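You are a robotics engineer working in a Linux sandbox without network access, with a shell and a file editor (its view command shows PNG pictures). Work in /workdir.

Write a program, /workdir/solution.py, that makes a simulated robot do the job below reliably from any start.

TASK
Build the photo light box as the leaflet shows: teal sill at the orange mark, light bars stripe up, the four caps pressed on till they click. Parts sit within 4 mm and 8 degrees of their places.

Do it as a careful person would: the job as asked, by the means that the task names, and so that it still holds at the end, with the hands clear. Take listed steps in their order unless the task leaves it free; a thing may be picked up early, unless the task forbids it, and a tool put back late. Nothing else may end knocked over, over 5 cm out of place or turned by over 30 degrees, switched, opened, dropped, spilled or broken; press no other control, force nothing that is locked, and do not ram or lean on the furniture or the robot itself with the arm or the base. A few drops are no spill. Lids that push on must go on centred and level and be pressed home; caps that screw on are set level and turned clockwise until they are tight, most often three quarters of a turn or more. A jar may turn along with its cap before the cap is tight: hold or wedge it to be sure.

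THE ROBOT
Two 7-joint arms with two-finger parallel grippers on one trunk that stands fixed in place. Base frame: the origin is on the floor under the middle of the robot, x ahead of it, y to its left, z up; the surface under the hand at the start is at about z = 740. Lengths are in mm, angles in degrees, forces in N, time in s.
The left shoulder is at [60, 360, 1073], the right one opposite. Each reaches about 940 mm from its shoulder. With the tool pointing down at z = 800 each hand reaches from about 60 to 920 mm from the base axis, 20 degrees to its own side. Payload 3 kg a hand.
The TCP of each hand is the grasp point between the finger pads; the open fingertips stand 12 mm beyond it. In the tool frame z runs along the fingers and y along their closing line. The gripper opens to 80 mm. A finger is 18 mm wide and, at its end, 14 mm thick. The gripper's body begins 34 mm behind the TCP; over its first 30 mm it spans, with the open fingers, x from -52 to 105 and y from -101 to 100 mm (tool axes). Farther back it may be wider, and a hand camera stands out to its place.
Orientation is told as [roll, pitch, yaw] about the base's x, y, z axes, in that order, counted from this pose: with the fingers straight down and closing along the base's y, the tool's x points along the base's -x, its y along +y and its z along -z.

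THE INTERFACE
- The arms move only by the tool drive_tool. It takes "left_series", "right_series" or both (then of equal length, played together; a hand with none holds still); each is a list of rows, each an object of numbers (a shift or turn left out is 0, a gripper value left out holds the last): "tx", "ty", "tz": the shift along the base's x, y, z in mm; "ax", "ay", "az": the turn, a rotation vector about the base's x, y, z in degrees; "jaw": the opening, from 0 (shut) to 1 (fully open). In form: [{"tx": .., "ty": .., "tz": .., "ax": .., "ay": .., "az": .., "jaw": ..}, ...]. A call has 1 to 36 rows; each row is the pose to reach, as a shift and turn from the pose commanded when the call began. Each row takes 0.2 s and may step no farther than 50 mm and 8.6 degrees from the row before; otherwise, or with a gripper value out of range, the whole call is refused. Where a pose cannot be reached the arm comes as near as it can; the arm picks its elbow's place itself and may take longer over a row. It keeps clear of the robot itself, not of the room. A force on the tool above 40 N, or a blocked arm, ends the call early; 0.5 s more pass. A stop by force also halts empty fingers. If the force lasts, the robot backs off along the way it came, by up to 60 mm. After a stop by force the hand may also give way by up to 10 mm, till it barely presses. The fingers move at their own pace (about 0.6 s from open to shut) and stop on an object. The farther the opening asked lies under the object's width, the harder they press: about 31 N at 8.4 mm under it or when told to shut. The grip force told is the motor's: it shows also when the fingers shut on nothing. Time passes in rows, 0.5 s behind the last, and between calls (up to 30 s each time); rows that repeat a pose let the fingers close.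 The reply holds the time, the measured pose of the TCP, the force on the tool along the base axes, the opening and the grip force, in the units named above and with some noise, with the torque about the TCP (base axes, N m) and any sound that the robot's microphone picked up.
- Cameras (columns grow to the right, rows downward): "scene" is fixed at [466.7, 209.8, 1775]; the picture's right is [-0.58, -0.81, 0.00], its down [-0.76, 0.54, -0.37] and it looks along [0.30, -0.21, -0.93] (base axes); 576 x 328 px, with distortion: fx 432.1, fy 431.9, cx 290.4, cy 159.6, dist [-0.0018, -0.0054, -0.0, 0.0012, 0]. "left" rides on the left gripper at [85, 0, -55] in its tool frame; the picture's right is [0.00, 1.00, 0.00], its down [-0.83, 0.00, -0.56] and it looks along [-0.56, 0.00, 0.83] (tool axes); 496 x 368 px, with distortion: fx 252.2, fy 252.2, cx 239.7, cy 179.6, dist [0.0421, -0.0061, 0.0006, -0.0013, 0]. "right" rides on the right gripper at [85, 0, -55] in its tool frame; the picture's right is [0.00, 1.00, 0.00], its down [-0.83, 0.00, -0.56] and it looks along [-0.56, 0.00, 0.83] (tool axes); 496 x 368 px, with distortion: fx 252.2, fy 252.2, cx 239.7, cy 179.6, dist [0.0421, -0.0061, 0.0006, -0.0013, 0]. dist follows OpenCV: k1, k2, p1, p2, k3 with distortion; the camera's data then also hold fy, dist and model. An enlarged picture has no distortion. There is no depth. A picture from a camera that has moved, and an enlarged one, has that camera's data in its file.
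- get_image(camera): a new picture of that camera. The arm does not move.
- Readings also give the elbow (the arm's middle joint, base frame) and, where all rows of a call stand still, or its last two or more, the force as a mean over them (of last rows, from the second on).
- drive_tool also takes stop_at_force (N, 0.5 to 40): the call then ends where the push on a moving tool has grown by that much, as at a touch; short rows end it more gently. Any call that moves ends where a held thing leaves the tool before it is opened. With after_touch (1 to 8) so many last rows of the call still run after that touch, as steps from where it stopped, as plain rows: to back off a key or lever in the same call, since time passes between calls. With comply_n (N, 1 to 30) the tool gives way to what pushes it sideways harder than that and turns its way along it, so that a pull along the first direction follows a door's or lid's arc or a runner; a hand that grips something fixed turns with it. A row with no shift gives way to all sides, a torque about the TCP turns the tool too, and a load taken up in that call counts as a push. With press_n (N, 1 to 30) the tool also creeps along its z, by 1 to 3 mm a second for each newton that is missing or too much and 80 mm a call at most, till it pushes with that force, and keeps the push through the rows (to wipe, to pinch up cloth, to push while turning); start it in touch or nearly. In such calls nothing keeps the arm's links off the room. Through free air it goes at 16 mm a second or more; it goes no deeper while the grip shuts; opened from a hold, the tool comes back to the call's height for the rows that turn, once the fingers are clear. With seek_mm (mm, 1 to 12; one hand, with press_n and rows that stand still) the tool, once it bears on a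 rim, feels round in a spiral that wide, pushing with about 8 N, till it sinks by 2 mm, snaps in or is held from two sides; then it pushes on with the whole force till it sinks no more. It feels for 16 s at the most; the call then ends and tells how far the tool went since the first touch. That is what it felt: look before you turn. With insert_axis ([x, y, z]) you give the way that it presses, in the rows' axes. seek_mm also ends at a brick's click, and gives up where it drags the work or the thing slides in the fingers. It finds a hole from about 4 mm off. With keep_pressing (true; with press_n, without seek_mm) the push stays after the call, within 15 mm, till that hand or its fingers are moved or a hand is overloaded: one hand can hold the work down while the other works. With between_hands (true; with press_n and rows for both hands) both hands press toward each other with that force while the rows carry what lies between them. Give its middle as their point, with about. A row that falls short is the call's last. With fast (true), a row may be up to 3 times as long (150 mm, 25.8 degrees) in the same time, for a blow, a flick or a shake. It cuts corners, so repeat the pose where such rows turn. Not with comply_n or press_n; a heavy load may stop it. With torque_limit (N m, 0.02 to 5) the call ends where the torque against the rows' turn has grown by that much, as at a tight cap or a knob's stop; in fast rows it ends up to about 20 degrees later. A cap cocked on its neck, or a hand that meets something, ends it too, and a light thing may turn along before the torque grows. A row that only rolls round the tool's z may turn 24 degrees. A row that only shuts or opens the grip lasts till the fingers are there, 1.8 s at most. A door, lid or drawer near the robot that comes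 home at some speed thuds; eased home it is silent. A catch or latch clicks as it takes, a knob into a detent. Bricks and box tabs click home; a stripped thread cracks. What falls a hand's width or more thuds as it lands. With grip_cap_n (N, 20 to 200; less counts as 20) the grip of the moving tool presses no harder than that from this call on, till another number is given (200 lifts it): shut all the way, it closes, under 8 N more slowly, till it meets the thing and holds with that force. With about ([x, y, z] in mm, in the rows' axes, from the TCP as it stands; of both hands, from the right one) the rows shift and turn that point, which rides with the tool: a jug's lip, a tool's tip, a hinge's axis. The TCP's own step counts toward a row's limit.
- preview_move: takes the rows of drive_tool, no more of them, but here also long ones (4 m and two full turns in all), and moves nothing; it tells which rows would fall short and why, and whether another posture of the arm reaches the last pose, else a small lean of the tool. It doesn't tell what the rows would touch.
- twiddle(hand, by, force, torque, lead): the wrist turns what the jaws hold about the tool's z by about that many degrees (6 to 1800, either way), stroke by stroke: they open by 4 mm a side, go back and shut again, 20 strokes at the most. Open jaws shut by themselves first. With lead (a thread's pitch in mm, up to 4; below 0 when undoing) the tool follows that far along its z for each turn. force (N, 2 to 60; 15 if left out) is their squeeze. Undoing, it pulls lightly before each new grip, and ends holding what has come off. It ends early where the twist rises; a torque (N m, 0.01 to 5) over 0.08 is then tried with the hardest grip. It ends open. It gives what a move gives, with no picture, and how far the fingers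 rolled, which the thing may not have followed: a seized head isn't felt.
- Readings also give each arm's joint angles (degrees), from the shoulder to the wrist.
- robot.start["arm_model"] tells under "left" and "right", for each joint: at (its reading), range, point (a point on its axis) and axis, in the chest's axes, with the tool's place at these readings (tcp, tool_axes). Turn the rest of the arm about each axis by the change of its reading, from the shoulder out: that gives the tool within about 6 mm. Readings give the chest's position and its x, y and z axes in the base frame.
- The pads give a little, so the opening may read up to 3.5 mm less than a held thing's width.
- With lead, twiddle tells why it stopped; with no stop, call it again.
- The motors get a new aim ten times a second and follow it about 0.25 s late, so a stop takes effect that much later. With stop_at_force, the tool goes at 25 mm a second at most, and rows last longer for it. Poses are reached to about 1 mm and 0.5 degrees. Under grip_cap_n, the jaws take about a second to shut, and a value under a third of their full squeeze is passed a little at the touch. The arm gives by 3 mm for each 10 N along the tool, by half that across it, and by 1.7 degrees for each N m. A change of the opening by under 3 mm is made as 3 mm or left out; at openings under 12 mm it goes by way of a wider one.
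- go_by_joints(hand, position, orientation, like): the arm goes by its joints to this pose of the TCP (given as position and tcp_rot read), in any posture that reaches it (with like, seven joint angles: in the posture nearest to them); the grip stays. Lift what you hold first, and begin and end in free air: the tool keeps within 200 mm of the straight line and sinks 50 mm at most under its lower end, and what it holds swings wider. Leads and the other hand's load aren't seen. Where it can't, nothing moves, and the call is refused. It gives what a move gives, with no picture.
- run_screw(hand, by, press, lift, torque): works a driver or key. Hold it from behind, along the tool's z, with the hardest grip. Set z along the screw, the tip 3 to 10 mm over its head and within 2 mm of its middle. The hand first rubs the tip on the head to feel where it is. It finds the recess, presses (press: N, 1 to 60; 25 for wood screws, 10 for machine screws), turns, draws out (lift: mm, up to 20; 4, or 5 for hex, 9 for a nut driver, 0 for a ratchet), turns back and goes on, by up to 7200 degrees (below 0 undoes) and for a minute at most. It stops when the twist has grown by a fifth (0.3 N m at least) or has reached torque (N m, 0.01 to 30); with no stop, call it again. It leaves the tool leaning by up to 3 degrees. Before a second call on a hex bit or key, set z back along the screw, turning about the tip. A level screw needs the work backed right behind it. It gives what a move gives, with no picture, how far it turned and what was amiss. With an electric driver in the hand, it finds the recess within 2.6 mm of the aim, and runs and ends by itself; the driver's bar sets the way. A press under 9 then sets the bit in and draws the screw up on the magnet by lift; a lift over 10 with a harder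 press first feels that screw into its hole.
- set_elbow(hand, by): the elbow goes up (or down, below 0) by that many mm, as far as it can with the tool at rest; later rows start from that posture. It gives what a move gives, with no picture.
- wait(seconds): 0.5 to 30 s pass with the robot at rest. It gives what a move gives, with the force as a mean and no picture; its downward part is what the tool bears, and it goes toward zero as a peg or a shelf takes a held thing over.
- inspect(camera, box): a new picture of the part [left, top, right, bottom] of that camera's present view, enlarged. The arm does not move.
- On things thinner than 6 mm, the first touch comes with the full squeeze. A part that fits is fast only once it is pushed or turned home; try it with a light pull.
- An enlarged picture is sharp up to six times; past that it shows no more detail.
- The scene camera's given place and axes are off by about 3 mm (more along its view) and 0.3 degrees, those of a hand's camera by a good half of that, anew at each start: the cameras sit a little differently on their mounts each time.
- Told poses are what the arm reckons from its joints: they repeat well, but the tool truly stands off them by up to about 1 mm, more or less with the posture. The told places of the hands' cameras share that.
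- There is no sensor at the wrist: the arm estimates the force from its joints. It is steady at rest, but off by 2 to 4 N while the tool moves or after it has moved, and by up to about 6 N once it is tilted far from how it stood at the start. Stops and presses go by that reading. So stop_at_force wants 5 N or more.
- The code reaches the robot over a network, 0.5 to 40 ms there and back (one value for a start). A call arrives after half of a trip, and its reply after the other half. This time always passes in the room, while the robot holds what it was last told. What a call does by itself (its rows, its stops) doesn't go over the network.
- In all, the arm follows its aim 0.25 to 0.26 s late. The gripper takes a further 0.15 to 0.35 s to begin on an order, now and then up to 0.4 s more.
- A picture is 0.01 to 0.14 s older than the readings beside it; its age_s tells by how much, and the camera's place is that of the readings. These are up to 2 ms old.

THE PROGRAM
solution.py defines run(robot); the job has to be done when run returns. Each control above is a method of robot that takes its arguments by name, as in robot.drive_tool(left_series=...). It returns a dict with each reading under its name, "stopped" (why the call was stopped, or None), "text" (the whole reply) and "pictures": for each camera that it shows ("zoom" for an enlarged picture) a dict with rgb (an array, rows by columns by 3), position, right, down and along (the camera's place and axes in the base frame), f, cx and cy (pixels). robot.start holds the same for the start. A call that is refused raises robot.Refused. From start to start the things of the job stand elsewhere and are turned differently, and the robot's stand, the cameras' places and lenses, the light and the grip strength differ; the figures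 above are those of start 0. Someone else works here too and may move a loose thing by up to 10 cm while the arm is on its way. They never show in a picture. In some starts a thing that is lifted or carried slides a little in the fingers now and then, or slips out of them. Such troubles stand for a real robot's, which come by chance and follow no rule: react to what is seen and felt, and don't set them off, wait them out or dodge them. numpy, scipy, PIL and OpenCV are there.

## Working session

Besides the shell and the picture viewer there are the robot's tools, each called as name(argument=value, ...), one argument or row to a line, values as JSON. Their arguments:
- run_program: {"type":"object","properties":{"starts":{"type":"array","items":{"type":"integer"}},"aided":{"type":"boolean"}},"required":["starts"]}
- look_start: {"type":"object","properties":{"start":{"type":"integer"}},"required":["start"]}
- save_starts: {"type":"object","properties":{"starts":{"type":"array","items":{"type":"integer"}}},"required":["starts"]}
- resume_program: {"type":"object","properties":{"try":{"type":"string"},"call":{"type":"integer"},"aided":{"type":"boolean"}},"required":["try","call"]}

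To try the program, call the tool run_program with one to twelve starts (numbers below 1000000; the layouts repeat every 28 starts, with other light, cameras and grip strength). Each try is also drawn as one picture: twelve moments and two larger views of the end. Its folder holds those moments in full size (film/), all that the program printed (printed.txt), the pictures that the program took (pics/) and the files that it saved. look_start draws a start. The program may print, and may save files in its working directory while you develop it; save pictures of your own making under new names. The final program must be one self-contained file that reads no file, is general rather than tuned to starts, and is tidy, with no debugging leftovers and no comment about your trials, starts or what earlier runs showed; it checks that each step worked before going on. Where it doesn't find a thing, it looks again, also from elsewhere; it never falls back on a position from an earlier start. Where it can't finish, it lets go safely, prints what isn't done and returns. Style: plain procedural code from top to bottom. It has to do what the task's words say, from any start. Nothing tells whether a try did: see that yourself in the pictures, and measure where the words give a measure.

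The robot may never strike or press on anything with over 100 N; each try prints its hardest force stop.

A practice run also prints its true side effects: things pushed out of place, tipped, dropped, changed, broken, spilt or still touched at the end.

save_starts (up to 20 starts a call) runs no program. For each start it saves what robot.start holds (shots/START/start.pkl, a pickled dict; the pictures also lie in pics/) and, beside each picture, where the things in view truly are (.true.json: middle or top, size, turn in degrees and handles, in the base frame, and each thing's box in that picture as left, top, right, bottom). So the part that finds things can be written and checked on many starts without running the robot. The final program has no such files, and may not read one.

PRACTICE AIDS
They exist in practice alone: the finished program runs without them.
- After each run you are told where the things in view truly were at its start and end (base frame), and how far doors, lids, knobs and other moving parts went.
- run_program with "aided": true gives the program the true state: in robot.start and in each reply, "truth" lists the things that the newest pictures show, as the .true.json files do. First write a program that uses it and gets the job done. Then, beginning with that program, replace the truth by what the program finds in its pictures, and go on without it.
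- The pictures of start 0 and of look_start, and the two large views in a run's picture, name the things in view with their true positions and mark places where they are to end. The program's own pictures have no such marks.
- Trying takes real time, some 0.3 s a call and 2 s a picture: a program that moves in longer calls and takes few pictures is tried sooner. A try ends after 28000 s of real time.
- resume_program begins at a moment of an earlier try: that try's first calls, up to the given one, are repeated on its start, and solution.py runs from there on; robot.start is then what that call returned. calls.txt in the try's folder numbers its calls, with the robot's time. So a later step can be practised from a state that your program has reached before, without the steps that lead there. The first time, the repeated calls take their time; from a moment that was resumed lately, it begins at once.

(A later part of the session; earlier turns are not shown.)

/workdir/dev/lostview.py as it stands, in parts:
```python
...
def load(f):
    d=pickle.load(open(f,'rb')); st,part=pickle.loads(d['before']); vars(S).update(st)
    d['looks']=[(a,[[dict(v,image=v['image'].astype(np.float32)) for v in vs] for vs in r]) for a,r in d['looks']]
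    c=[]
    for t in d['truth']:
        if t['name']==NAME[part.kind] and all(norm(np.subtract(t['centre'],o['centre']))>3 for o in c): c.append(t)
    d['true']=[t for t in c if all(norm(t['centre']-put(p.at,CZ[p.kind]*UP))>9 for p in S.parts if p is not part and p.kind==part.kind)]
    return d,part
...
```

run_program(
  starts=[2000,2001,2002,2003,2004,2005,2006,2007,2008,2009,2010,2011],
)

```text
start 2000: the program ran to its end; ended at 930 s after 767 calls; force stops 0; side effects: none; picture: runs/071_start2000/film.png
truly, at the start (base frame, mm): light box base middle [749.0, 10.0, 762.0], turned -87.0 degrees; show plinth middle [650.0, 228.0, 759.0], turned 52.0 degrees; grooved post middle [840.0, 195.0, 827.0], turned -99.0 degrees; grooved post middle [842.0, -159.0, 827.0], turned -86.0 degrees; grooved post middle [771.0, 206.0, 827.0], turned -99.0 degrees; grooved post middle [772.0, -164.0, 827.0], turned -86.0 degrees; backdrop panel middle [868.0, 360.0, 800.0], turned -99.0 degrees; diffuser panel middle [813.0, 368.0, 800.0], turned -99.0 degrees; diffuser panel middle [759.0, 377.0, 800.0], turned -99.0 degrees; front sill middle [707.0, 385.0, 762.0], turned -99.0 degrees; side rail middle [657.0, 371.0, 760.0], turned -99.0 degrees; light bar middle [641.0, -284.0, 761.0], turned -86.0 degrees; side rail middle [605.0, 379.0, 760.0], turned -99.0 degrees; light bar middle [589.0, -288.0, 761.0], turned -86.0 degrees; diffuser roof middle [809.0, -319.0, 761.0], turned -86.0 degrees; corner cap middle [792.0, -200.0, 755.0], turned 19.0 degrees
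truly, at the end (base frame, mm): light box base middle [651.0, 0.0, 762.0], turned -83.0 degrees; show plinth middle [651.0, 0.0, 783.0], turned 47.0 degrees; grooved post middle [585.0, -83.0, 826.0], turned -173.0 degrees; grooved post middle [568.0, 66.0, 826.0], turned -84.0 degrees; grooved post middle [734.0, -66.0, 825.0], turned -84.0 degrees; backdrop panel middle [726.0, 9.0, 824.0], turned 97.0 degrees; diffuser panel middle [643.0, 75.0, 824.0], turned -174.0 degrees; diffuser panel middle [660.0, -75.0, 824.0], turned -173.0 degrees; front sill middle [577.0, -8.0, 786.0], turned 97.0 degrees; side rail middle [642.0, 75.0, 882.0], turned -174.0 degrees; light bar middle [577.0, -8.0, 891.0], turned -83.0 degrees; side rail middle [660.0, -74.0, 882.0], turned -173.0 degrees; light bar middle [725.0, 9.0, 891.0], turned -83.0 degrees; diffuser roof middle [652.0, 0.0, 894.0], turned -83.0 degrees; corner cap middle [568.0, 67.0, 903.0], turned 89.0 degrees; corner cap middle [734.0, -66.0, 903.0], turned -75.0 degrees
763 The light box is built.

start 2001: the program ran to its end; ended at 934 s after 788 calls; force stops 0; side effects: none; picture: runs/071_start2001/film.png
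truly, at the start (base frame, mm): light box base middle [689.0, -89.0, 762.0], turned -97.0 degrees; show plinth middle [719.0, 116.0, 759.0], turned -158.0 degrees; grooved post middle [849.0, 67.0, 827.0], turned -90.0 degrees; grooved post middle [832.0, -265.0, 827.0], turned -88.0 degrees; grooved post middle [779.0, 67.0, 827.0], turned -90.0 degrees; grooved post middle [762.0, -267.0, 827.0], turned -88.0 degrees; backdrop panel middle [851.0, 234.0, 800.0], turned -90.0 degrees; diffuser panel middle [796.0, 234.0, 800.0], turned -90.0 degrees; diffuser panel middle [741.0, 234.0, 800.0], turned -90.0 degrees; front sill middle [689.0, 234.0, 762.0], turned -90.0 degrees; side rail middle [641.0, 213.0, 760.0], turned -90.0 degrees; light bar middle [628.0, -384.0, 761.0], turned -88.0 degrees; side rail middle [589.0, 213.0, 760.0], turned -90.0 degrees; light bar middle [576.0, -386.0, 761.0], turned -88.0 degrees; diffuser roof middle [795.0, -423.0, 761.0], turned -88.0 degrees; corner cap middle [714.0, -277.0, 755.0], turned -159.0 degrees
truly, at the end (base frame, mm): light box base middle [635.0, -81.0, 762.0], turned -100.0 degrees; show plinth middle [635.0, -81.0, 783.0], turned -108.0 degrees; grooved post middle [549.0, -142.0, 826.0], turned -100.0 degrees; grooved post middle [574.0, 6.0, 825.0], turned -100.0 degrees; grooved post middle [722.0, -19.0, 825.0], turned -100.0 degrees; backdrop panel middle [710.0, -93.0, 824.0], turned -100.0 degrees; diffuser panel middle [623.0, -154.0, 824.0], turned -10.0 degrees; diffuser panel middle [649.0, -7.0, 824.0], turned -10.0 degrees; front sill middle [562.0, -67.0, 786.0], turned -100.0 degrees; side rail middle [622.0, -155.0, 882.0], turned -10.0 degrees; light bar middle [561.0, -68.0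, 891.0], turned 80.0 degrees; side rail middle [649.0, -7.0, 882.0], turned -10.0 degrees; light bar middle [709.0, -94.0, 891.0], turned 80.0 degrees; diffuser roof middle [635.0, -81.0, 894.0], turned -99.0 degrees; corner cap middle [549.0, -142.0, 903.0], turned 178.0 degrees; corner cap middle [697.0, -167.0, 903.0], turned 159.0 degrees
784 The light box is built.

start 2002: the program ran to its end; ended at 1924 s after 1451 calls; force stops 0; side effects: none; picture: runs/071_start2002/film.png
truly, at the start (base frame, mm): light box base middle [717.0, -42.0, 762.0], turned -82.0 degrees; show plinth middle [678.0, 171.0, 759.0], turned 21.0 degrees; grooved post middle [842.0, 144.0, 827.0], turned -97.0 degrees; grooved post middle [834.0, -207.0, 827.0], turned -85.0 degrees; grooved post middle [773.0, 153.0, 827.0], turned -97.0 degrees; grooved post middle [764.0, -212.0, 827.0], turned -85.0 degrees; backdrop panel middle [865.0, 310.0, 800.0], turned -97.0 degrees; diffuser panel middle [810.0, 317.0, 800.0], turned -97.0 degrees; diffuser panel middle [756.0, 323.0, 800.0], turned -97.0 degrees; front sill middle [704.0, 330.0, 762.0], turned -97.0 degrees; side rail middle [654.0, 315.0, 760.0], turned -97.0 degrees; light bar middle [636.0, -336.0, 761.0], turned -85.0 degrees; side rail middle [602.0, 321.0, 760.0], turned -97.0 degrees; light bar middle [584.0, -340.0, 761.0], turned -85.0 degrees; diffuser roof middle [804.0, -367.0, 761.0], turned -85.0 degrees; corner cap middle [675.0, -222.0, 755.0], turned -91.0 degrees
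truly, at the end (base frame, mm): light box base middle [649.0, -2.0, 762.0], turned -82.0 degrees; show plinth middle [610.0, 133.0, 766.0], turned -8.0 degrees; grooved post middle [842.0, 144.0, 827.0], turned -97.0 degrees; grooved post middle [834.0, -207.0, 827.0], turned -85.0 degrees; grooved post middle [773.0, 153.0, 827.0], turned -97.0 degrees; grooved post middle [764.0, -212.0, 827.0], turned -85.0 degrees; backdrop panel middle [865.0, 310.0, 800.0], turned -97.0 degrees; diffuser panel middle [810.0, 317.0, 800.0], turned -97.0 degrees; diffuser panel middle [756.0, 323.0, 800.0], turned -97.0 degrees; front sill middle [704.0, 330.0, 762.0], turned -97.0 degrees; side rail middle [654.0, 315.0, 760.0], turned -97.0 degrees; light bar middle [636.0, -336.0, 761.0], turned -85.0 degrees; side rail middle [602.0, 321.0, 760.0], turned -97.0 degrees; light bar middle [584.0, -340.0, 761.0], turned -85.0 degrees; diffuser roof middle [804.0, -367.0, 761.0], turned -85.0 degrees; corner cap middle [675.0, -222.0, 755.0], turned -91.0 degrees
115 Trying again: the plinth slipped out of the fingers.
243 Trying again: the plinth was not found.
375 Trying again: the plinth is not where it was.
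494 Trying again: the plinth was not found.
613 Trying again: the plinth was not found.
732 Trying again: the plinth was not found.
851 Trying again: the plinth was not found.
970 Trying again: the plinth was not found.
1090 Trying again: the plinth was not found.
1209 Trying again: the plinth was not found.
1328 Trying again: the plinth was not found.
1447 Trying again: the plinth was not found.
1447 Stopped, as the plinth was not found. Not yet in place: plinth, post, backdrop, diffuser, sill, rail, bar, cap, roof.

start 2003: the program ran to its end; ended at 1011 s after 827 calls; force stops 0; side effects: none; picture: runs/071_start2003/film.png
truly, at the start (base frame, mm): light box base middle [714.0, -84.0, 762.0], turned -83.0 degrees; show plinth middle [725.0, 87.0, 759.0], turned 84.0 degrees; grooved post middle [850.0, 76.0, 827.0], turned -95.0 degrees; grooved post middle [855.0, -248.0, 827.0], turned -90.0 degrees; grooved post middle [781.0, 83.0, 827.0], turned -95.0 degrees; grooved post middle [785.0, -248.0, 827.0], turned -90.0 degrees; backdrop panel middle [868.0, 242.0, 800.0], turned -95.0 degrees; diffuser panel middle [813.0, 247.0, 800.0], turned -95.0 degrees; diffuser panel middle [759.0, 252.0, 800.0], turned -95.0 degrees; front sill middle [707.0, 257.0, 762.0], turned -95.0 degrees; side rail middle [657.0, 241.0, 760.0], turned -95.0 degrees; light bar middle [647.0, -360.0, 761.0], turned -90.0 degrees; side rail middle [605.0, 246.0, 760.0], turned -95.0 degrees; light bar middle [595.0, -360.0, 761.0], turned -90.0 degrees; diffuser roof middle [812.0, -405.0, 761.0], turned -90.0 degrees; corner cap middle [729.0, -292.0, 755.0], turned -57.0 degrees
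truly, at the end (base frame, mm): light box base middle [655.0, -71.0, 762.0], turned -80.0 degrees; show plinth middle [655.0, -70.0, 783.0], turned 173.0 degrees; grooved post middle [568.0, -10.0, 826.0], turned -170.0 degrees; grooved post middle [594.0, -158.0, 825.0], turned -80.0 degrees; grooved post middle [716.0, 16.0, 826.0], turned -80.0 degrees; grooved post middle [742.0, -131.0, 825.0], turned -80.0 degrees; backdrop panel middle [729.0, -58.0, 824.0], turned -80.0 degrees; diffuser panel middle [669.0, -144.0, 824.0], turned 10.0 degrees; diffuser panel middle [642.0, 3.0, 824.0], turned 10.0 degrees; front sill middle [582.0, -84.0, 786.0], turned -80.0 degrees; side rail middle [642.0, 4.0, 882.0], turned 10.0 degrees; light bar middle [581.0, -84.0, 891.0], turned 100.0 degrees; side rail middle [669.0, -145.0, 882.0], turned 10.0 degrees; light bar middle [729.0, -58.0, 891.0], turned 100.0 degrees; diffuser roof middle [655.0, -70.0, 894.0], turned -79.0 degrees; corner cap middle [742.0, -131.0, 903.0], turned -37.0 degrees
635 Trying again: the cap is not where it was.
823 The light box is built.

start 2004: the program ran to its end; ended at 1186 s after 946 calls; force stops 0; side effects: none; picture: runs/071_start2004/film.png
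truly, at the start (base frame, mm): light box base middle [744.0, -142.0, 762.0], turned -100.0 degrees; show plinth middle [703.0, 56.0, 759.0], turned -97.0 degrees; grooved post middle [850.0, 26.0, 827.0], turned -97.0 degrees; grooved post middle [855.0, -298.0, 827.0], turned -90.0 degrees; grooved post middle [781.0, 35.0, 827.0], turned -97.0 degrees; grooved post middle [785.0, -298.0, 827.0], turned -90.0 degrees; backdrop panel middle [872.0, 192.0, 800.0], turned -97.0 degrees; diffuser panel middle [817.0, 198.0, 800.0], turned -97.0 degrees; diffuser panel middle [763.0, 205.0, 800.0], turned -97.0 degrees; front sill middle [711.0, 211.0, 762.0], turned -97.0 degrees; side rail middle [661.0, 196.0, 760.0], turned -97.0 degrees; light bar middle [647.0, -410.0, 761.0], turned -90.0 degrees; side rail middle [609.0, 202.0, 760.0], turned -97.0 degrees; light bar middle [595.0, -410.0, 761.0], turned -90.0 degrees; diffuser roof middle [812.0, -455.0, 761.0], turned -90.0 degrees; corner cap middle [746.0, -321.0, 755.0], turned -61.0 degrees
truly, at the end (base frame, mm): light box base middle [649.0, -99.0, 762.0], turned -105.0 degrees; show plinth middle [649.0, -99.0, 783.0], turned -139.0 degrees; grooved post middle [558.0, -152.0, 826.0], turned -105.0 degrees; grooved post middle [703.0, -191.0, 825.0], turned -105.0 degrees; grooved post middle [596.0, -7.0, 825.0], turned -105.0 degrees; grooved post middle [741.0, -45.0, 825.0], turned -15.0 degrees; backdrop panel middle [722.0, -118.0, 824.0], turned -105.0 degrees; diffuser panel middle [631.0, -172.0, 824.0], turned -15.0 degrees; diffuser panel middle [669.0, -27.0, 824.0], turned -15.0 degrees; front sill middle [577.0, -80.0, 786.0], turned -105.0 degrees; side rail middle [630.0, -172.0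, 882.0], turned -15.0 degrees; light bar middle [577.0, -80.0, 891.0], turned 76.0 degrees; side rail middle [668.0, -26.0, 882.0], turned -15.0 degrees; light bar middle [721.0, -118.0, 891.0], turned 75.0 degrees; diffuser roof middle [649.0, -99.0, 894.0], turned -104.0 degrees; corner cap middle [558.0, -152.0, 903.0], turned -42.0 degrees
679 Trying again: the cap slipped out of the fingers.
942 The light box is built.

start 2005: the program ran to its end; ended at 916 s after 753 calls; force stops 0; side effects: none; picture: runs/071_start2005/film.png
truly, at the start (base frame, mm): light box base middle [672.0, -95.0, 762.0], turned 99.0 degrees; show plinth middle [568.0, 94.0, 758.0], turned 155.0 degrees; grooved post middle [852.0, 74.0, 827.0], turned -92.0 degrees; grooved post middle [848.0, -265.0, 827.0], turned -87.0 degrees; grooved post middle [782.0, 76.0, 827.0], turned -92.0 degrees; grooved post middle [778.0, -269.0, 827.0], turned -87.0 degrees; backdrop panel middle [860.0, 241.0, 800.0], turned -92.0 degrees; diffuser panel middle [805.0, 242.0, 800.0], turned -92.0 degrees; diffuser panel middle [750.0, 244.0, 800.0], turned -92.0 degrees; front sill middle [698.0, 246.0, 762.0], turned -92.0 degrees; side rail middle [649.0, 226.0, 760.0], turned -92.0 degrees; light bar middle [647.0, -388.0, 761.0], turned -87.0 degrees; side rail middle [597.0, 228.0, 760.0], turned -92.0 degrees; light bar middle [595.0, -391.0, 761.0], turned -87.0 degrees; diffuser roof middle [804.0, -469.0, 758.0], turned -85.0 degrees; corner cap middle [696.0, -285.0, 755.0], turned -87.0 degrees
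truly, at the end (base frame, mm): light box base middle [652.0, -76.0, 762.0], turned 101.0 degrees; show plinth middle [653.0, -76.0, 783.0], turned 166.0 degrees; grooved post middle [565.0, -16.0, 825.0], turned -169.0 degrees; grooved post middle [712.0, 12.0, 825.0], turned -79.0 degrees; grooved post middle [593.0, -163.0, 826.0], turned -169.0 degrees; grooved post middle [740.0, -135.0, 826.0], turned -79.0 degrees; backdrop panel middle [579.0, -90.0, 824.0], turned -79.0 degrees; diffuser panel middle [667.0, -149.0, 824.0], turned 11.0 degrees; diffuser panel middle [639.0, -1.0, 824.0], turned 11.0 degrees; front sill middle [726.0, -62.0, 786.0], turned -79.0 degrees; side rail middle [639.0, -2.0, 882.0], turned 11.0 degrees; light bar middle [579.0, -90.0, 891.0], turned 101.0 degrees; side rail middle [667.0, -149.0, 882.0], turned 11.0 degrees; light bar middle [726.0, -61.0, 891.0], turned 101.0 degrees; diffuser roof middle [652.0, -75.0, 894.0], turned 101.0 degrees; corner cap middle [565.0, -16.0, 903.0], turned -31.0 degrees
749 The light box is built.

start 2006: the program ran to its end; ended at 949 s after 819 calls; force stops 0; side effects: none; picture: runs/071_start2006/film.png
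truly, at the start (base frame, mm): light box base middle [740.0, 8.0, 762.0], turned -87.0 degrees; show plinth middle [748.0, 176.0, 759.0], turned -90.0 degrees; grooved post middle [898.0, 165.0, 827.0], turned -90.0 degrees; grooved post middle [886.0, -158.0, 827.0], turned -85.0 degrees; grooved post middle [828.0, 165.0, 827.0], turned -90.0 degrees; grooved post middle [816.0, -164.0, 827.0], turned -85.0 degrees; backdrop panel middle [899.0, 332.0, 800.0], turned -90.0 degrees; diffuser panel middle [844.0, 332.0, 800.0], turned -90.0 degrees; diffuser panel middle [789.0, 332.0, 800.0], turned -90.0 degrees; front sill middle [737.0, 331.0, 762.0], turned -90.0 degrees; side rail middle [689.0, 310.0, 760.0], turned -90.0 degrees; light bar middle [688.0, -287.0, 761.0], turned -85.0 degrees; side rail middle [637.0, 310.0, 760.0], turned -90.0 degrees; light bar middle [636.0, -291.0, 761.0], turned -85.0 degrees; diffuser roof middle [858.0, -384.0, 758.0], turned 102.0 degrees; corner cap middle [775.0, -177.0, 755.0], turned -101.0 degrees
truly, at the end (base frame, mm): light box base middle [679.0, 18.0, 762.0], turned -81.0 degrees; show plinth middle [679.0, 18.0, 783.0], turned -60.0 degrees; grooved post middle [594.0, 81.0, 826.0], turned -81.0 degrees; grooved post middle [616.0, -68.0, 825.0], turned -82.0 degrees; grooved post middle [764.0, -45.0, 825.0], turned -81.0 degrees; backdrop panel middle [754.0, 28.0, 824.0], turned -81.0 degrees; diffuser panel middle [668.0, 92.0, 824.0], turned 9.0 degrees; diffuser panel middle [691.0, -57.0, 824.0], turned 8.0 degrees; front sill middle [605.0, 7.0, 786.0], turned -81.0 degrees; side rail middle [668.0, 92.0, 882.0], turned 9.0 degrees; light bar middle [605.0, 7.0, 891.0], turned -82.0 degrees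; side rail middle [691.0, -57.0, 882.0], turned 8.0 degrees; light bar middle [752.0, 29.0, 891.0], turned -81.0 degrees; diffuser roof middle [679.0, 18.0, 894.0], turned 99.0 degrees; corner cap middle [764.0, -45.0, 903.0], turned 9.0 degrees; corner cap middle [742.0, 103.0, 903.0], turned 145.0 degrees
93 Trying again: the base is not where it was.
815 The light box is built.

start 2007: the program ran to its end; ended at 958 s after 808 calls; force stops 0; side effects: none; picture: runs/071_start2007/film.png
truly, at the start (base frame, mm): light box base middle [707.0, -42.0, 762.0], turned -95.0 degrees; show plinth middle [714.0, 172.0, 759.0], turned 91.0 degrees; grooved post middle [855.0, 118.0, 827.0], turned -90.0 degrees; grooved post middle [857.0, -205.0, 827.0], turned -90.0 degrees; grooved post middle [785.0, 118.0, 827.0], turned -90.0 degrees; grooved post middle [787.0, -205.0, 827.0], turned -90.0 degrees; backdrop panel middle [857.0, 285.0, 800.0], turned -90.0 degrees; diffuser panel middle [802.0, 285.0, 800.0], turned -90.0 degrees; diffuser panel middle [747.0, 285.0, 800.0], turned -90.0 degrees; front sill middle [695.0, 285.0, 762.0], turned -90.0 degrees; side rail middle [647.0, 264.0, 760.0], turned -90.0 degrees; light bar middle [649.0, -317.0, 761.0], turned -90.0 degrees; side rail middle [595.0, 264.0, 760.0], turned -90.0 degrees; light bar middle [597.0, -317.0, 761.0], turned -90.0 degrees; diffuser roof middle [818.0, -433.0, 758.0], turned -75.0 degrees; corner cap middle [749.0, -234.0, 755.0], turned 60.0 degrees
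truly, at the end (base frame, mm): light box base middle [658.0, -27.0, 762.0], turned -97.0 degrees; grooved post middle [575.0, -92.0, 826.0], turned -97.0 degrees; grooved post middle [593.0, 57.0, 825.0], turned -97.0 degrees; grooved post middle [723.0, -110.0, 826.0], turned -97.0 degrees; diffuser panel middle [649.0, -101.0, 824.0], turned -7.0 degrees; diffuser panel middle [668.0, 48.0, 824.0], turned -7.0 degrees; front sill middle [584.0, -18.0, 786.0], turned -97.0 degrees; side rail middle [649.0, -101.0, 882.0], turned -7.0 degrees; light bar middle [584.0, -18.0, 891.0], turned -97.0 degrees; side rail middle [667.0, 47.0, 882.0], turned -7.0 degrees; light bar middle [732.0, -36.0, 891.0], turned -97.0 degrees; diffuser roof middle [658.0, -26.0, 894.0], turned -97.0 degrees; corner cap middle [593.0, 57.0, 903.0], turned 65.0 degrees; corner cap middle [575.0, -92.0, 903.0], turned 24.0 degrees; corner cap middle [742.0, 39.0, 903.0], turned 16.0 degrees; corner cap middle [723.0, -110.0, 903.0], turned -47.0 degrees
473 Trying again: the rail slipped out of the fingers.
804 The light box is built.

start 2008: the program ran to its end; ended at 880 s after 745 calls; force stops 0; side effects: none; picture: runs/071_start2008/film.png
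truly, at the start (base frame, mm): light box base middle [666.0, -46.0, 762.0], turned 6.0 degrees; show plinth middle [699.0, 139.0, 759.0], turned -90.0 degrees; grooved post middle [849.0, 127.0, 827.0], turned -90.0 degrees; grooved post middle [855.0, -198.0, 827.0], turned -90.0 degrees; grooved post middle [779.0, 127.0, 827.0], turned -90.0 degrees; grooved post middle [785.0, -198.0, 827.0], turned -90.0 degrees; backdrop panel middle [852.0, 294.0, 800.0], turned -90.0 degrees; diffuser panel middle [797.0, 294.0, 800.0], turned -90.0 degrees; diffuser panel middle [742.0, 294.0, 800.0], turned -90.0 degrees; front sill middle [690.0, 294.0, 762.0], turned -90.0 degrees; side rail middle [642.0, 274.0, 760.0], turned -90.0 degrees; light bar middle [647.0, -310.0, 761.0], turned -90.0 degrees; side rail middle [590.0, 274.0, 760.0], turned -90.0 degrees; light bar middle [595.0, -310.0, 761.0], turned -90.0 degrees; diffuser roof middle [818.0, -402.0, 758.0], turned -85.0 degrees; corner cap middle [702.0, -210.0, 755.0], turned -90.0 degrees
truly, at the end (base frame, mm): light box base middle [656.0, -22.0, 762.0], turned 6.0 degrees; show plinth middle [656.0, -22.0, 783.0], turned -74.0 degrees; grooved post middle [574.0, 45.0, 826.0], turned -84.0 degrees; grooved post middle [589.0, -104.0, 825.0], turned -84.0 degrees; grooved post middle [723.0, 60.0, 825.0], turned -84.0 degrees; grooved post middle [738.0, -89.0, 825.0], turned -84.0 degrees; backdrop panel middle [649.0, 53.0, 824.0], turned 6.0 degrees; diffuser panel middle [582.0, -30.0, 824.0], turned -84.0 degrees; diffuser panel middle [731.0, -14.0, 824.0], turned -84.0 degrees; front sill middle [664.0, -97.0, 786.0], turned 6.0 degrees; side rail middle [582.0, -30.0, 882.0], turned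 -84.0 degrees; light bar middle [648.0, 53.0, 891.0], turned -174.0 degrees; side rail middle [731.0, -15.0, 882.0], turned -84.0 degrees; light bar middle [663.0, -96.0, 891.0], turned -174.0 degrees; diffuser roof middle [657.0, -21.0, 894.0], turned 6.0 degrees; corner cap middle [574.0, 45.0, 903.0], turned -80.0 degrees
741 The light box is built.

start 2009: the program ran to its end; ended at 1107 s after 885 calls; force stops 0; side effects: none; picture: runs/071_start2009/film.png
truly, at the start (base frame, mm): light box base middle [720.0, -133.0, 762.0], turned 1.0 degrees; show plinth middle [724.0, 30.0, 759.0], turned -126.0 degrees; grooved post middle [855.0, 34.0, 827.0], turned -87.0 degrees; grooved post middle [855.0, -298.0, 827.0], turned -90.0 degrees; grooved post middle [785.0, 30.0, 827.0], turned -87.0 degrees; grooved post middle [785.0, -298.0, 827.0], turned -90.0 degrees; backdrop panel middle [848.0, 201.0, 800.0], turned -87.0 degrees; diffuser panel middle [793.0, 198.0, 800.0], turned -87.0 degrees; diffuser panel middle [738.0, 195.0, 800.0], turned -87.0 degrees; front sill middle [686.0, 192.0, 762.0], turned -87.0 degrees; side rail middle [639.0, 168.0, 760.0], turned -87.0 degrees; light bar middle [647.0, -410.0, 761.0], turned -90.0 degrees; side rail middle [587.0, 165.0, 760.0], turned -87.0 degrees; light bar middle [595.0, -410.0, 761.0], turned -90.0 degrees; diffuser roof middle [812.0, -455.0, 761.0], turned -90.0 degrees; corner cap middle [702.0, -310.0, 755.0], turned -90.0 degrees
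truly, at the end (base frame, mm): light box base middle [641.0, -120.0, 762.0], turned 1.0 degrees; show plinth middle [641.0, -120.0, 783.0], turned -157.0 degrees; grooved post middle [564.0, -47.0, 825.0], turned -89.0 degrees; grooved post middle [714.0, -43.0, 825.0], turned -89.0 degrees; grooved post middle [567.0, -197.0, 825.0], turned -179.0 degrees; grooved post middle [717.0, -193.0, 825.0], turned -89.0 degrees; backdrop panel middle [639.0, -45.0, 824.0], turned 1.0 degrees; diffuser panel middle [716.0, -119.0, 824.0], turned -89.0 degrees; diffuser panel middle [566.0, -122.0, 824.0], turned -89.0 degrees; front sill middle [643.0, -195.0, 786.0], turned -179.0 degrees; side rail middle [566.0, -122.0, 882.0], turned -89.0 degrees; light bar middle [639.0, -45.0, 891.0], turned 1.0 degrees; side rail middle [716.0, -119.0, 882.0], turned -89.0 degrees; light bar middle [643.0, -195.0, 891.0], turned 1.0 degrees; diffuser roof middle [640.0, -120.0, 894.0], turned 1.0 degrees; corner cap middle [567.0, -197.0, 903.0], turned -122.0 degrees
113 Trying again: the plinth slipped out of the fingers.
505 Trying again: the rail slipped out of the fingers.
881 The light box is built.

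start 2010: the program ran to its end; ended at 965 s after 784 calls; force stops 0; side effects: none; picture: runs/071_start2010/film.png
truly, at the start (base frame, mm): light box base middle [727.0, 15.0, 762.0], turned -91.0 degrees; show plinth middle [692.0, 218.0, 759.0], turned -95.0 degrees; grooved post middle [840.0, 193.0, 827.0], turned -95.0 degrees; grooved post middle [853.0, -153.0, 827.0], turned -87.0 degrees; grooved post middle [771.0, 199.0, 827.0], turned -95.0 degrees; grooved post middle [783.0, -156.0, 827.0], turned -87.0 degrees; backdrop panel middle [857.0, 360.0, 800.0], turned -95.0 degrees; diffuser panel middle [802.0, 364.0, 800.0], turned -95.0 degrees; diffuser panel middle [747.0, 369.0, 800.0], turned -95.0 degrees; front sill middle [695.0, 374.0, 762.0], turned -95.0 degrees; side rail middle [646.0, 357.0, 760.0], turned -95.0 degrees; light bar middle [651.0, -275.0, 761.0], turned -87.0 degrees; side rail middle [594.0, 361.0, 760.0], turned -95.0 degrees; light bar middle [599.0, -278.0, 761.0], turned -87.0 degrees; diffuser roof middle [818.0, -312.0, 761.0], turned -87.0 degrees; corner cap middle [700.0, -173.0, 755.0], turned -87.0 degrees
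truly, at the end (base frame, mm): light box base middle [653.0, 1.0, 762.0], turned -87.0 degrees; show plinth middle [653.0, 1.0, 783.0], turned -127.0 degrees; grooved post middle [581.0, -77.0, 825.0], turned -87.0 degrees; grooved post middle [574.0, 73.0, 826.0], turned -87.0 degrees; grooved post middle [731.0, -70.0, 825.0], turned -87.0 degrees; backdrop panel middle [727.0, 4.0, 824.0], turned 93.0 degrees; diffuser panel middle [657.0, -74.0, 824.0], turned -177.0 degrees; front sill middle [578.0, -3.0, 786.0], turned 92.0 degrees; side rail middle [649.0, 76.0, 882.0], turned -177.0 degrees; light bar middle [577.0, -3.0, 891.0], turned -87.0 degrees; side rail middle [656.0, -74.0, 882.0], turned -177.0 degrees; light bar middle [727.0, 5.0, 891.0], turned -87.0 degrees; diffuser roof middle [652.0, 1.0, 894.0], turned -87.0 degrees; corner cap middle [581.0, -77.0, 903.0], turned -94.0 degrees; corner cap middle [574.0, 73.0, 903.0], turned 111.0 degrees; corner cap middle [731.0, -70.0, 903.0], turned -107.0 degrees
671 Trying again: the cap is not where it was.
780 The light box is built.

start 2011: the program ran to its end; ended at 885 s after 742 calls; force stops 0; side effects: none; picture: runs/071_start2011/film.png
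truly, at the start (base frame, mm): light box base middle [747.0, -143.0, 762.0], turned 82.0 degrees; show plinth middle [678.0, 55.0, 759.0], turned -56.0 degrees; grooved post middle [849.0, 30.0, 827.0], turned -98.0 degrees; grooved post middle [855.0, -298.0, 827.0], turned -90.0 degrees; grooved post middle [779.0, 40.0, 827.0], turned -98.0 degrees; grooved post middle [785.0, -298.0, 827.0], turned -90.0 degrees; backdrop panel middle [874.0, 195.0, 800.0], turned -98.0 degrees; diffuser panel middle [820.0, 203.0, 800.0], turned -98.0 degrees; diffuser panel middle [765.0, 210.0, 800.0], turned -98.0 degrees; front sill middle [714.0, 218.0, 762.0], turned -98.0 degrees; side rail middle [663.0, 204.0, 760.0], turned -98.0 degrees; light bar middle [647.0, -410.0, 761.0], turned -90.0 degrees; side rail middle [612.0, 211.0, 760.0], turned -98.0 degrees; light bar middle [595.0, -410.0, 761.0], turned -90.0 degrees; diffuser roof middle [812.0, -455.0, 761.0], turned -90.0 degrees; corner cap middle [702.0, -336.0, 755.0], turned -39.0 degrees
truly, at the end (base frame, mm): light box base middle [642.0, -86.0, 762.0], turned 75.0 degrees; show plinth middle [643.0, -86.0, 783.0], turned -67.0 degrees; grooved post middle [550.0, -138.0, 826.0], turned -105.0 degrees; grooved post middle [695.0, -178.0, 826.0], turned -105.0 degrees; grooved post middle [590.0, 6.0, 825.0], turned -105.0 degrees; grooved post middle [734.0, -33.0, 825.0], turned -15.0 degrees; backdrop panel middle [570.0, -66.0, 824.0], turned -105.0 degrees; diffuser panel middle [623.0, -158.0, 824.0], turned -15.0 degrees; diffuser panel middle [663.0, -13.0, 824.0], turned -15.0 degrees; front sill middle [714.0, -106.0, 786.0], turned 75.0 degrees; side rail middle [622.0, -158.0, 882.0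], turned -15.0 degrees; light bar middle [570.0, -66.0, 891.0], turned 75.0 degrees; side rail middle [662.0, -13.0, 882.0], turned -16.0 degrees; light bar middle [714.0, -106.0, 891.0], turned 75.0 degrees; diffuser roof middle [643.0, -86.0, 894.0], turned -105.0 degrees; corner cap middle [590.0, 6.0, 903.0], turned -10.0 degrees
737 The light box is built.
```

```bash
cd /workdir && grep -v "PREVIEW" runs/071_start2002/log.txt | sed -n '/PLAN plinth/,$p' | cut -c1-140 | head -24; ls runs/071_start2002/lost*; python3 - <<'E'
import pickle,numpy as np,cv2,glob
f=sorted(glob.glob('/workdir/runs/071_start2002/lost*'),key=lambda s:int(s.split('_')[-2]))[0]
d=pickle.load(open(f,'rb'))
ims=[]
for a,vs in d['looks'][:2]:
    for views in vs:
        for v in views: ims.append(cv2.resize(v['image'][...,::-1],(400,297)))
ims=ims[:9]; ims+=[ims[0]*0]*(-len(ims)%3)
cv2.imwrite('/tmp/e.png',np.vstack([np.hstack(ims[i:i+3]) for i in range(0,len(ims),3)]))
E
```

```text
PLAN plinth left 0.7 0 [ 0.  0. 15.] 0 0
  fit47 measure sup 0.84 at [677.8  170.96 747.83] d [-0.41  0.98  0.31] [-0.1   0.02 -0.  ]
  fit48 measure sup 0.86 at [677.85 170.84 747.86] d [ 0.07 -0.14  0.02] [ 0.09  0.03 -0.  ]
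  fit49 measure sup 0.82 at [677.75 170.91 747.9 ] d [-0.03 -0.07  0.07] [0.05 0.07 0.  ]
  fit50 measure_in_hand sup 0.89 at [677.92 171.35 777.65] d [-0.16 -0.03 -0.05] [-0.06 -0.23  0.  ]
  fit51 measure_in_hand sup 0.89 at [677.95 171.35 777.62] d [-0.21 -0.04  1.92] [-0.04  0.08  0.  ]
  fit52 measure_in_hand sup 0.47 at [678.89 171.2  777.36] d [-0.29 -0.02  7.63] [ 0.02  3.39 -0.  ]
  STOP 115 stopped in row 8 (left hand): the held thing left the tool
PRINT Trying again: the plinth slipped out of the fingers.
== checkpoint lost plinth call 118 t 125.7
PRINT Trying again: the plinth was not found.
== checkpoint lost plinth call 244 t 304.1
FOUND plinth [672.89 316.32 800.12] tilt 120 173s None
== checkpoint found plinth call 369 t 471.9
SHIFT plinth left 38.5 -110 [-2.82  0.    9.97] 0 0
  fit53 measure sup 0.17 at [667.86 318.96 808.04] d [-4.24  2.34  2.42] [ 0.25 -1.03  0.  ]
PRINT Trying again: the plinth is not where it was.
== checkpoint lost plinth call 377 t 490.9
PRINT Trying again: the plinth was not found.
== checkpoint lost plinth call 495 t 651.7
PRINT Trying again: the plinth was not found.
== checkpoint lost plinth call 614 t 811.1
PRINT Trying again: the plinth was not found.
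== checkpoint lost plinth call 733 t 969.1
runs/071_start2002/lost_1091_plinth.pkl
runs/071_start2002/lost_118_plinth.pkl
runs/071_start2002/lost_1210_plinth.pkl
runs/071_start2002/lost_1329_plinth.pkl
runs/071_start2002/lost_244_plinth.pkl
runs/071_start2002/lost_377_plinth.pkl
runs/071_start2002/lost_495_plinth.pkl
runs/071_start2002/lost_614_plinth.pkl
runs/071_start2002/lost_733_plinth.pkl
runs/071_start2002/lost_852_plinth.pkl
runs/071_start2002/lost_971_plinth.pkl
```

View /tmp/e.png

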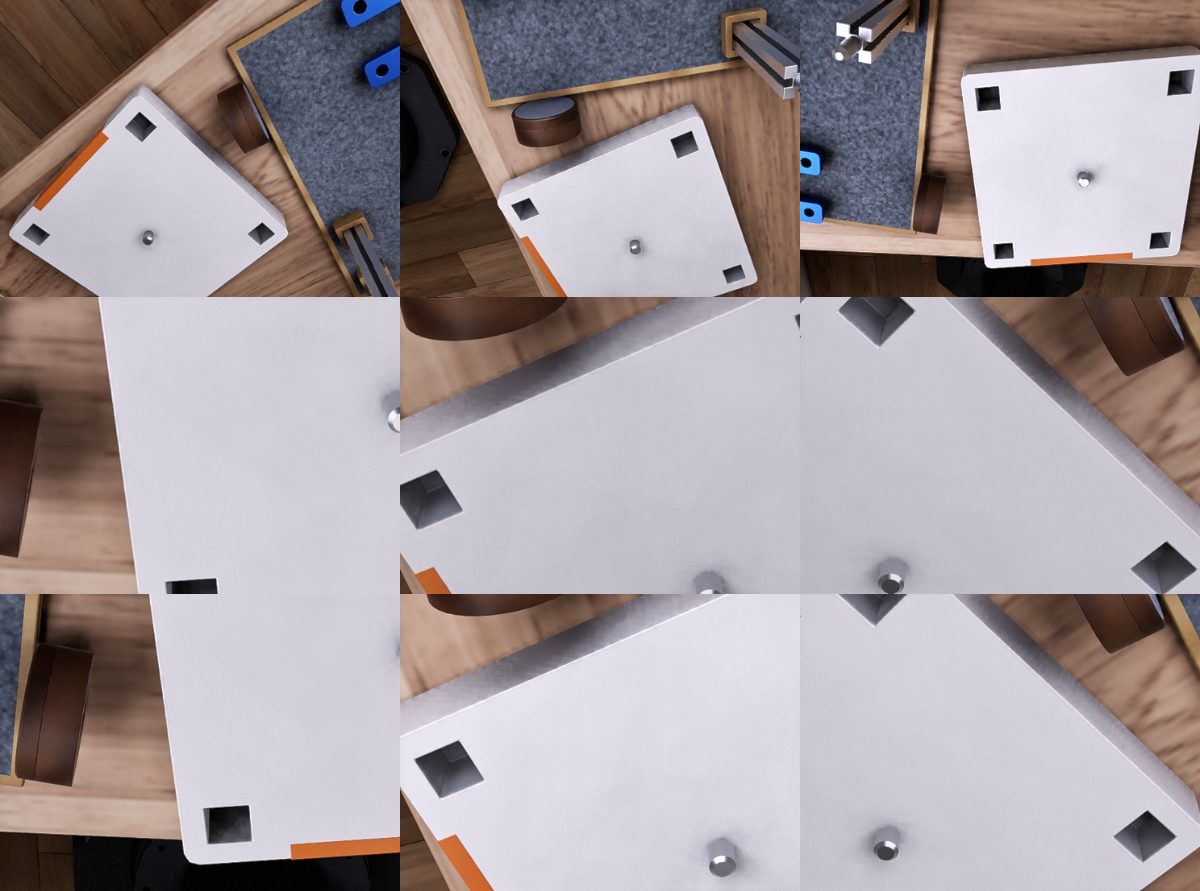

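```bash
cd /workdir && grep -n "def colour_mask" -B14 -A32 src/e_look.py; ls dev/*.py | tr '\n' ' '; ls runs/*/lost_*plinth.pkl | grep -v 071_start2002 | tr '\n' ' '; cat dev/bench_lost.py 2>/dev/null | head -50
```

```text
97-        set_opening(hand, 80)
98-    rest()
99-    return hand
100-
101-
102-# ---------------------------------------------------------------- finding the things
103-
104-def grain(light):
105-    """How much the brightness varies even along the direction in which it varies least, as it does on felt."""
106-    gx, gy = (cv2.Sobel(np.log(light + 0.05), -1, a, 1 - a) for a in (0, 1))
107-    xx, yy, xy = (cv2.GaussianBlur(term, (0, 0), 2) for term in (gx * gx, gy * gy, gx * gy))
108-    return np.sqrt(np.maximum(xx + yy - np.hypot(xx - yy, 2 * xy), 0))
109-
110-
111:def colour_mask(view, name, gain=1.0):
112-    """Where the picture has the colour of that kind of part; a gain over 1 makes up for glare."""
113-    image = cv2.GaussianBlur(view["image"], (0, 0), 0.7)
114-    bright = image[image.min(2) >= np.percentile(image.min(2), 97)].mean(0)
115-    hue, strength, light = cv2.split(cv2.cvtColor(image * (bright.mean() / bright).astype(np.float32) / 255,
116-                                                  cv2.COLOR_RGB2HSV))
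117-    light, strength = light / (bright.mean() / 255), gain * strength
118-    if name == "slate":
119-        bluish, rough = (hue > 180) & (hue < 270) & (strength > 0.08) & (light < 0.7), grain(light)
120-        return (bluish & (rough < 0.55 * np.median(np.r_[rough[bluish], np.full(8000, 0.2)]))).astype(np.uint8)
121-    return dict(base=(hue > 12) & (hue < 36) & (strength > 0.64) & (light > 0.45),
122-                rail=(hue > 188) & (hue < 232) & (strength > 0.36) & (light > 0.6 - 0.45 * (strength - 0.36)),
123-                bar=(hue > 43) & (hue < 70) & (strength > 0.42) & (light > 0.45),
124-                backdrop=(light < 0.33) & (hue > 150), diffuser=(strength < 0.14) & (light > 0.58),
125-                sill=(hue > 160) & (hue < 192) & (strength > 0.45),
126-                cap=(((hue < 9) & (strength > 0.45)) | ((hue > 338) & (strength > 0.27))) & (light > 0.2),
127-                plinth=(hue > 212) & (hue < 250) & (strength > 0.4) & (light < 0.65),
128-                roof=(strength < 0.14) & (light > 0.66))[name].astype(np.uint8)
129-
130-
131-def on_plane(view, pixels, z):
132-    lens = np.array([[view["f"], 0, view["cx"]], [0, view["f"], view["cy"]], [0, 0, 1]])
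133-    dist = None if view["dist"] is None else np.array(view["dist"], float)
134-    rays = cv2.undistortPoints(np.array(pixels, float).reshape(-1, 1, 2), lens, dist)[:, 0]
135-    rays = np.c_[rays, np.ones(len(rays))] @ view["eye"][:3, :3].T
136-    return view["eye"][:3, 3] + rays * ((z - view["eye"][2, 3]) / np.minimum(rays[:, 2:], -1e-3))
137-
138-
139-# The patch of colour that gives a part away: its height on the part and the ranges of its length and width.
140-PATCHES = dict(base=(DECK, (85, 120), (3, 45)), rail=(8, (150, 195), (14, 42)), bar=(10, (66, 95), (2, 14)),
141-               sill=(20, (115, 170), (1, 50)), cap=(9, (12, 36), (9, 27)), plinth=(22, (36, 68), (32, 60)),
142-               roof=(8, (150, 190), (108, 145)))
143-TILTS = dict(plinth=15, roof=3)         # how such a part leans where it lies over a tray's edge
dev/bar2.py dev/bar3.py dev/bar_test.py dev/bench_plan.py dev/bias.py dev/bundle.py dev/callpics.py dev/cap_mc.py dev/cap_redo.py dev/cap_room.py dev/cap_room2.py dev/cap_why.py dev/clear_test.py dev/corner.py dev/drag_test.py dev/drops.py dev/dropview.py dev/ends.py dev/errs.py dev/fm.py dev/force.py dev/grab_stats.py dev/grab_test.py dev/hooks.py dev/ih.py dev/ih2.py dev/inhand.py dev/lost_test.py dev/lostview.py dev/lt2.py dev/lt3.py dev/map.py dev/mini.py dev/missview.py dev/mont.py dev/moved_test.py dev/normtest.py dev/pics.py dev/plan_test.py dev/recal.py dev/recall.py dev/rim.py dev/roof_test.py dev/shape.py dev/shift_test.py dev/slides.py dev/solution_v1.py dev/sub.py dev/sups.py dev/t1.py dev/t2.py dev/t3.py dev/t4.py dev/t5.py dev/t6.py dev/t7.py dev/t8.py dev/top_test.py dev/topview.py dev/vis0.py dev/wrist_err.py dev/x1.py dev/x10.py dev/x11.py dev/x12.py dev/x13.py dev/x14.py dev/x15.py dev/x2.py dev/x3.py dev/x4.py dev/x5.py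 dev/x6.py dev/x7.py dev/x8.py dev/x9.py dev/y1.py runs/017_start16/lost_184_plinth.pkl runs/017_start16/lost_283_plinth.pkl runs/017_start16/lost_382_plinth.pkl runs/017_start16/lost_481_plinth.pkl runs/017_start16/lost_580_plinth.pkl runs/017_start16/lost_679_plinth.pkl runs/017_start16/lost_84_plinth.pkl runs/021_start0/lost_124_plinth.pkl runs/021_start0/lost_163_plinth.pkl runs/021_start0/lost_254_plinth.pkl runs/021_start0/lost_295_plinth.pkl runs/021_start0/lost_359_plinth.pkl runs/021_start0/lost_398_plinth.pkl runs/021_start0/lost_438_plinth.pkl runs/021_start0/lost_500_plinth.pkl runs/021_start0/lost_542_plinth.pkl runs/021_start0/lost_584_plinth.pkl runs/021_start0/lost_622_plinth.pkl runs/021_start0/lost_660_plinth.pkl runs/021_start0/lost_698_plinth.pkl runs/021_start0/lost_736_plinth.pkl runs/021_start0/lost_85_plinth.pkl runs/021_start2/lost_96_plinth.pkl runs/021_start3/lost_97_plinth.pkl runs/021_start5/lost_110_plinth.pkl runs/021_start5/lost_194_plinth.pkl runs/021_start5/lost_234_plinth.pkl runs/021_start5/lost_272_plinth.pkl runs/021_start5/lost_315_plinth.pkl runs/021_start5/lost_400_plinth.pkl runs/021_start5/lost_441_plinth.pkl runs/021_start5/lost_447_plinth.pkl runs/021_start5/lost_72_plinth.pkl runs/021_start6/lost_102_plinth.pkl runs/021_start6/lost_139_plinth.pkl runs/021_start6/lost_178_plinth.pkl runs/021_start6/lost_216_plinth.pkl runs/021_start6/lost_254_plinth.pkl runs/021_start6/lost_296_plinth.pkl runs/021_start6/lost_338_plinth.pkl runs/021_start6/lost_435_plinth.pkl runs/022_start35/lost_120_plinth.pkl runs/022_start35/lost_161_plinth.pkl runs/022_start35/lost_223_plinth.pkl runs/022_start35/lost_263_plinth.pkl runs/022_start35/lost_303_plinth.pkl runs/022_start35/lost_343_plinth.pkl runs/022_start35/lost_382_plinth.pkl runs/022_start35/lost_421_plinth.pkl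 runs/022_start35/lost_462_plinth.pkl runs/022_start35/lost_504_plinth.pkl runs/022_start35/lost_542_plinth.pkl runs/022_start35/lost_580_plinth.pkl runs/022_start35/lost_619_plinth.pkl runs/022_start35/lost_658_plinth.pkl runs/022_start35/lost_80_plinth.pkl runs/031_start84/lost_112_plinth.pkl runs/031_start84/lost_87_plinth.pkl runs/032_start84/lost_144_plinth.pkl runs/036_start126/lost_81_plinth.pkl runs/037_start140/lost_87_plinth.pkl runs/037_start141/lost_96_plinth.pkl runs/037_start142/lost_83_plinth.pkl runs/037_start143/lost_94_plinth.pkl runs/037_start144/lost_92_plinth.pkl runs/037_start145/lost_78_plinth.pkl runs/053_start233/lost_114_plinth.pkl runs/071_start2009/lost_116_plinth.pkl 
```

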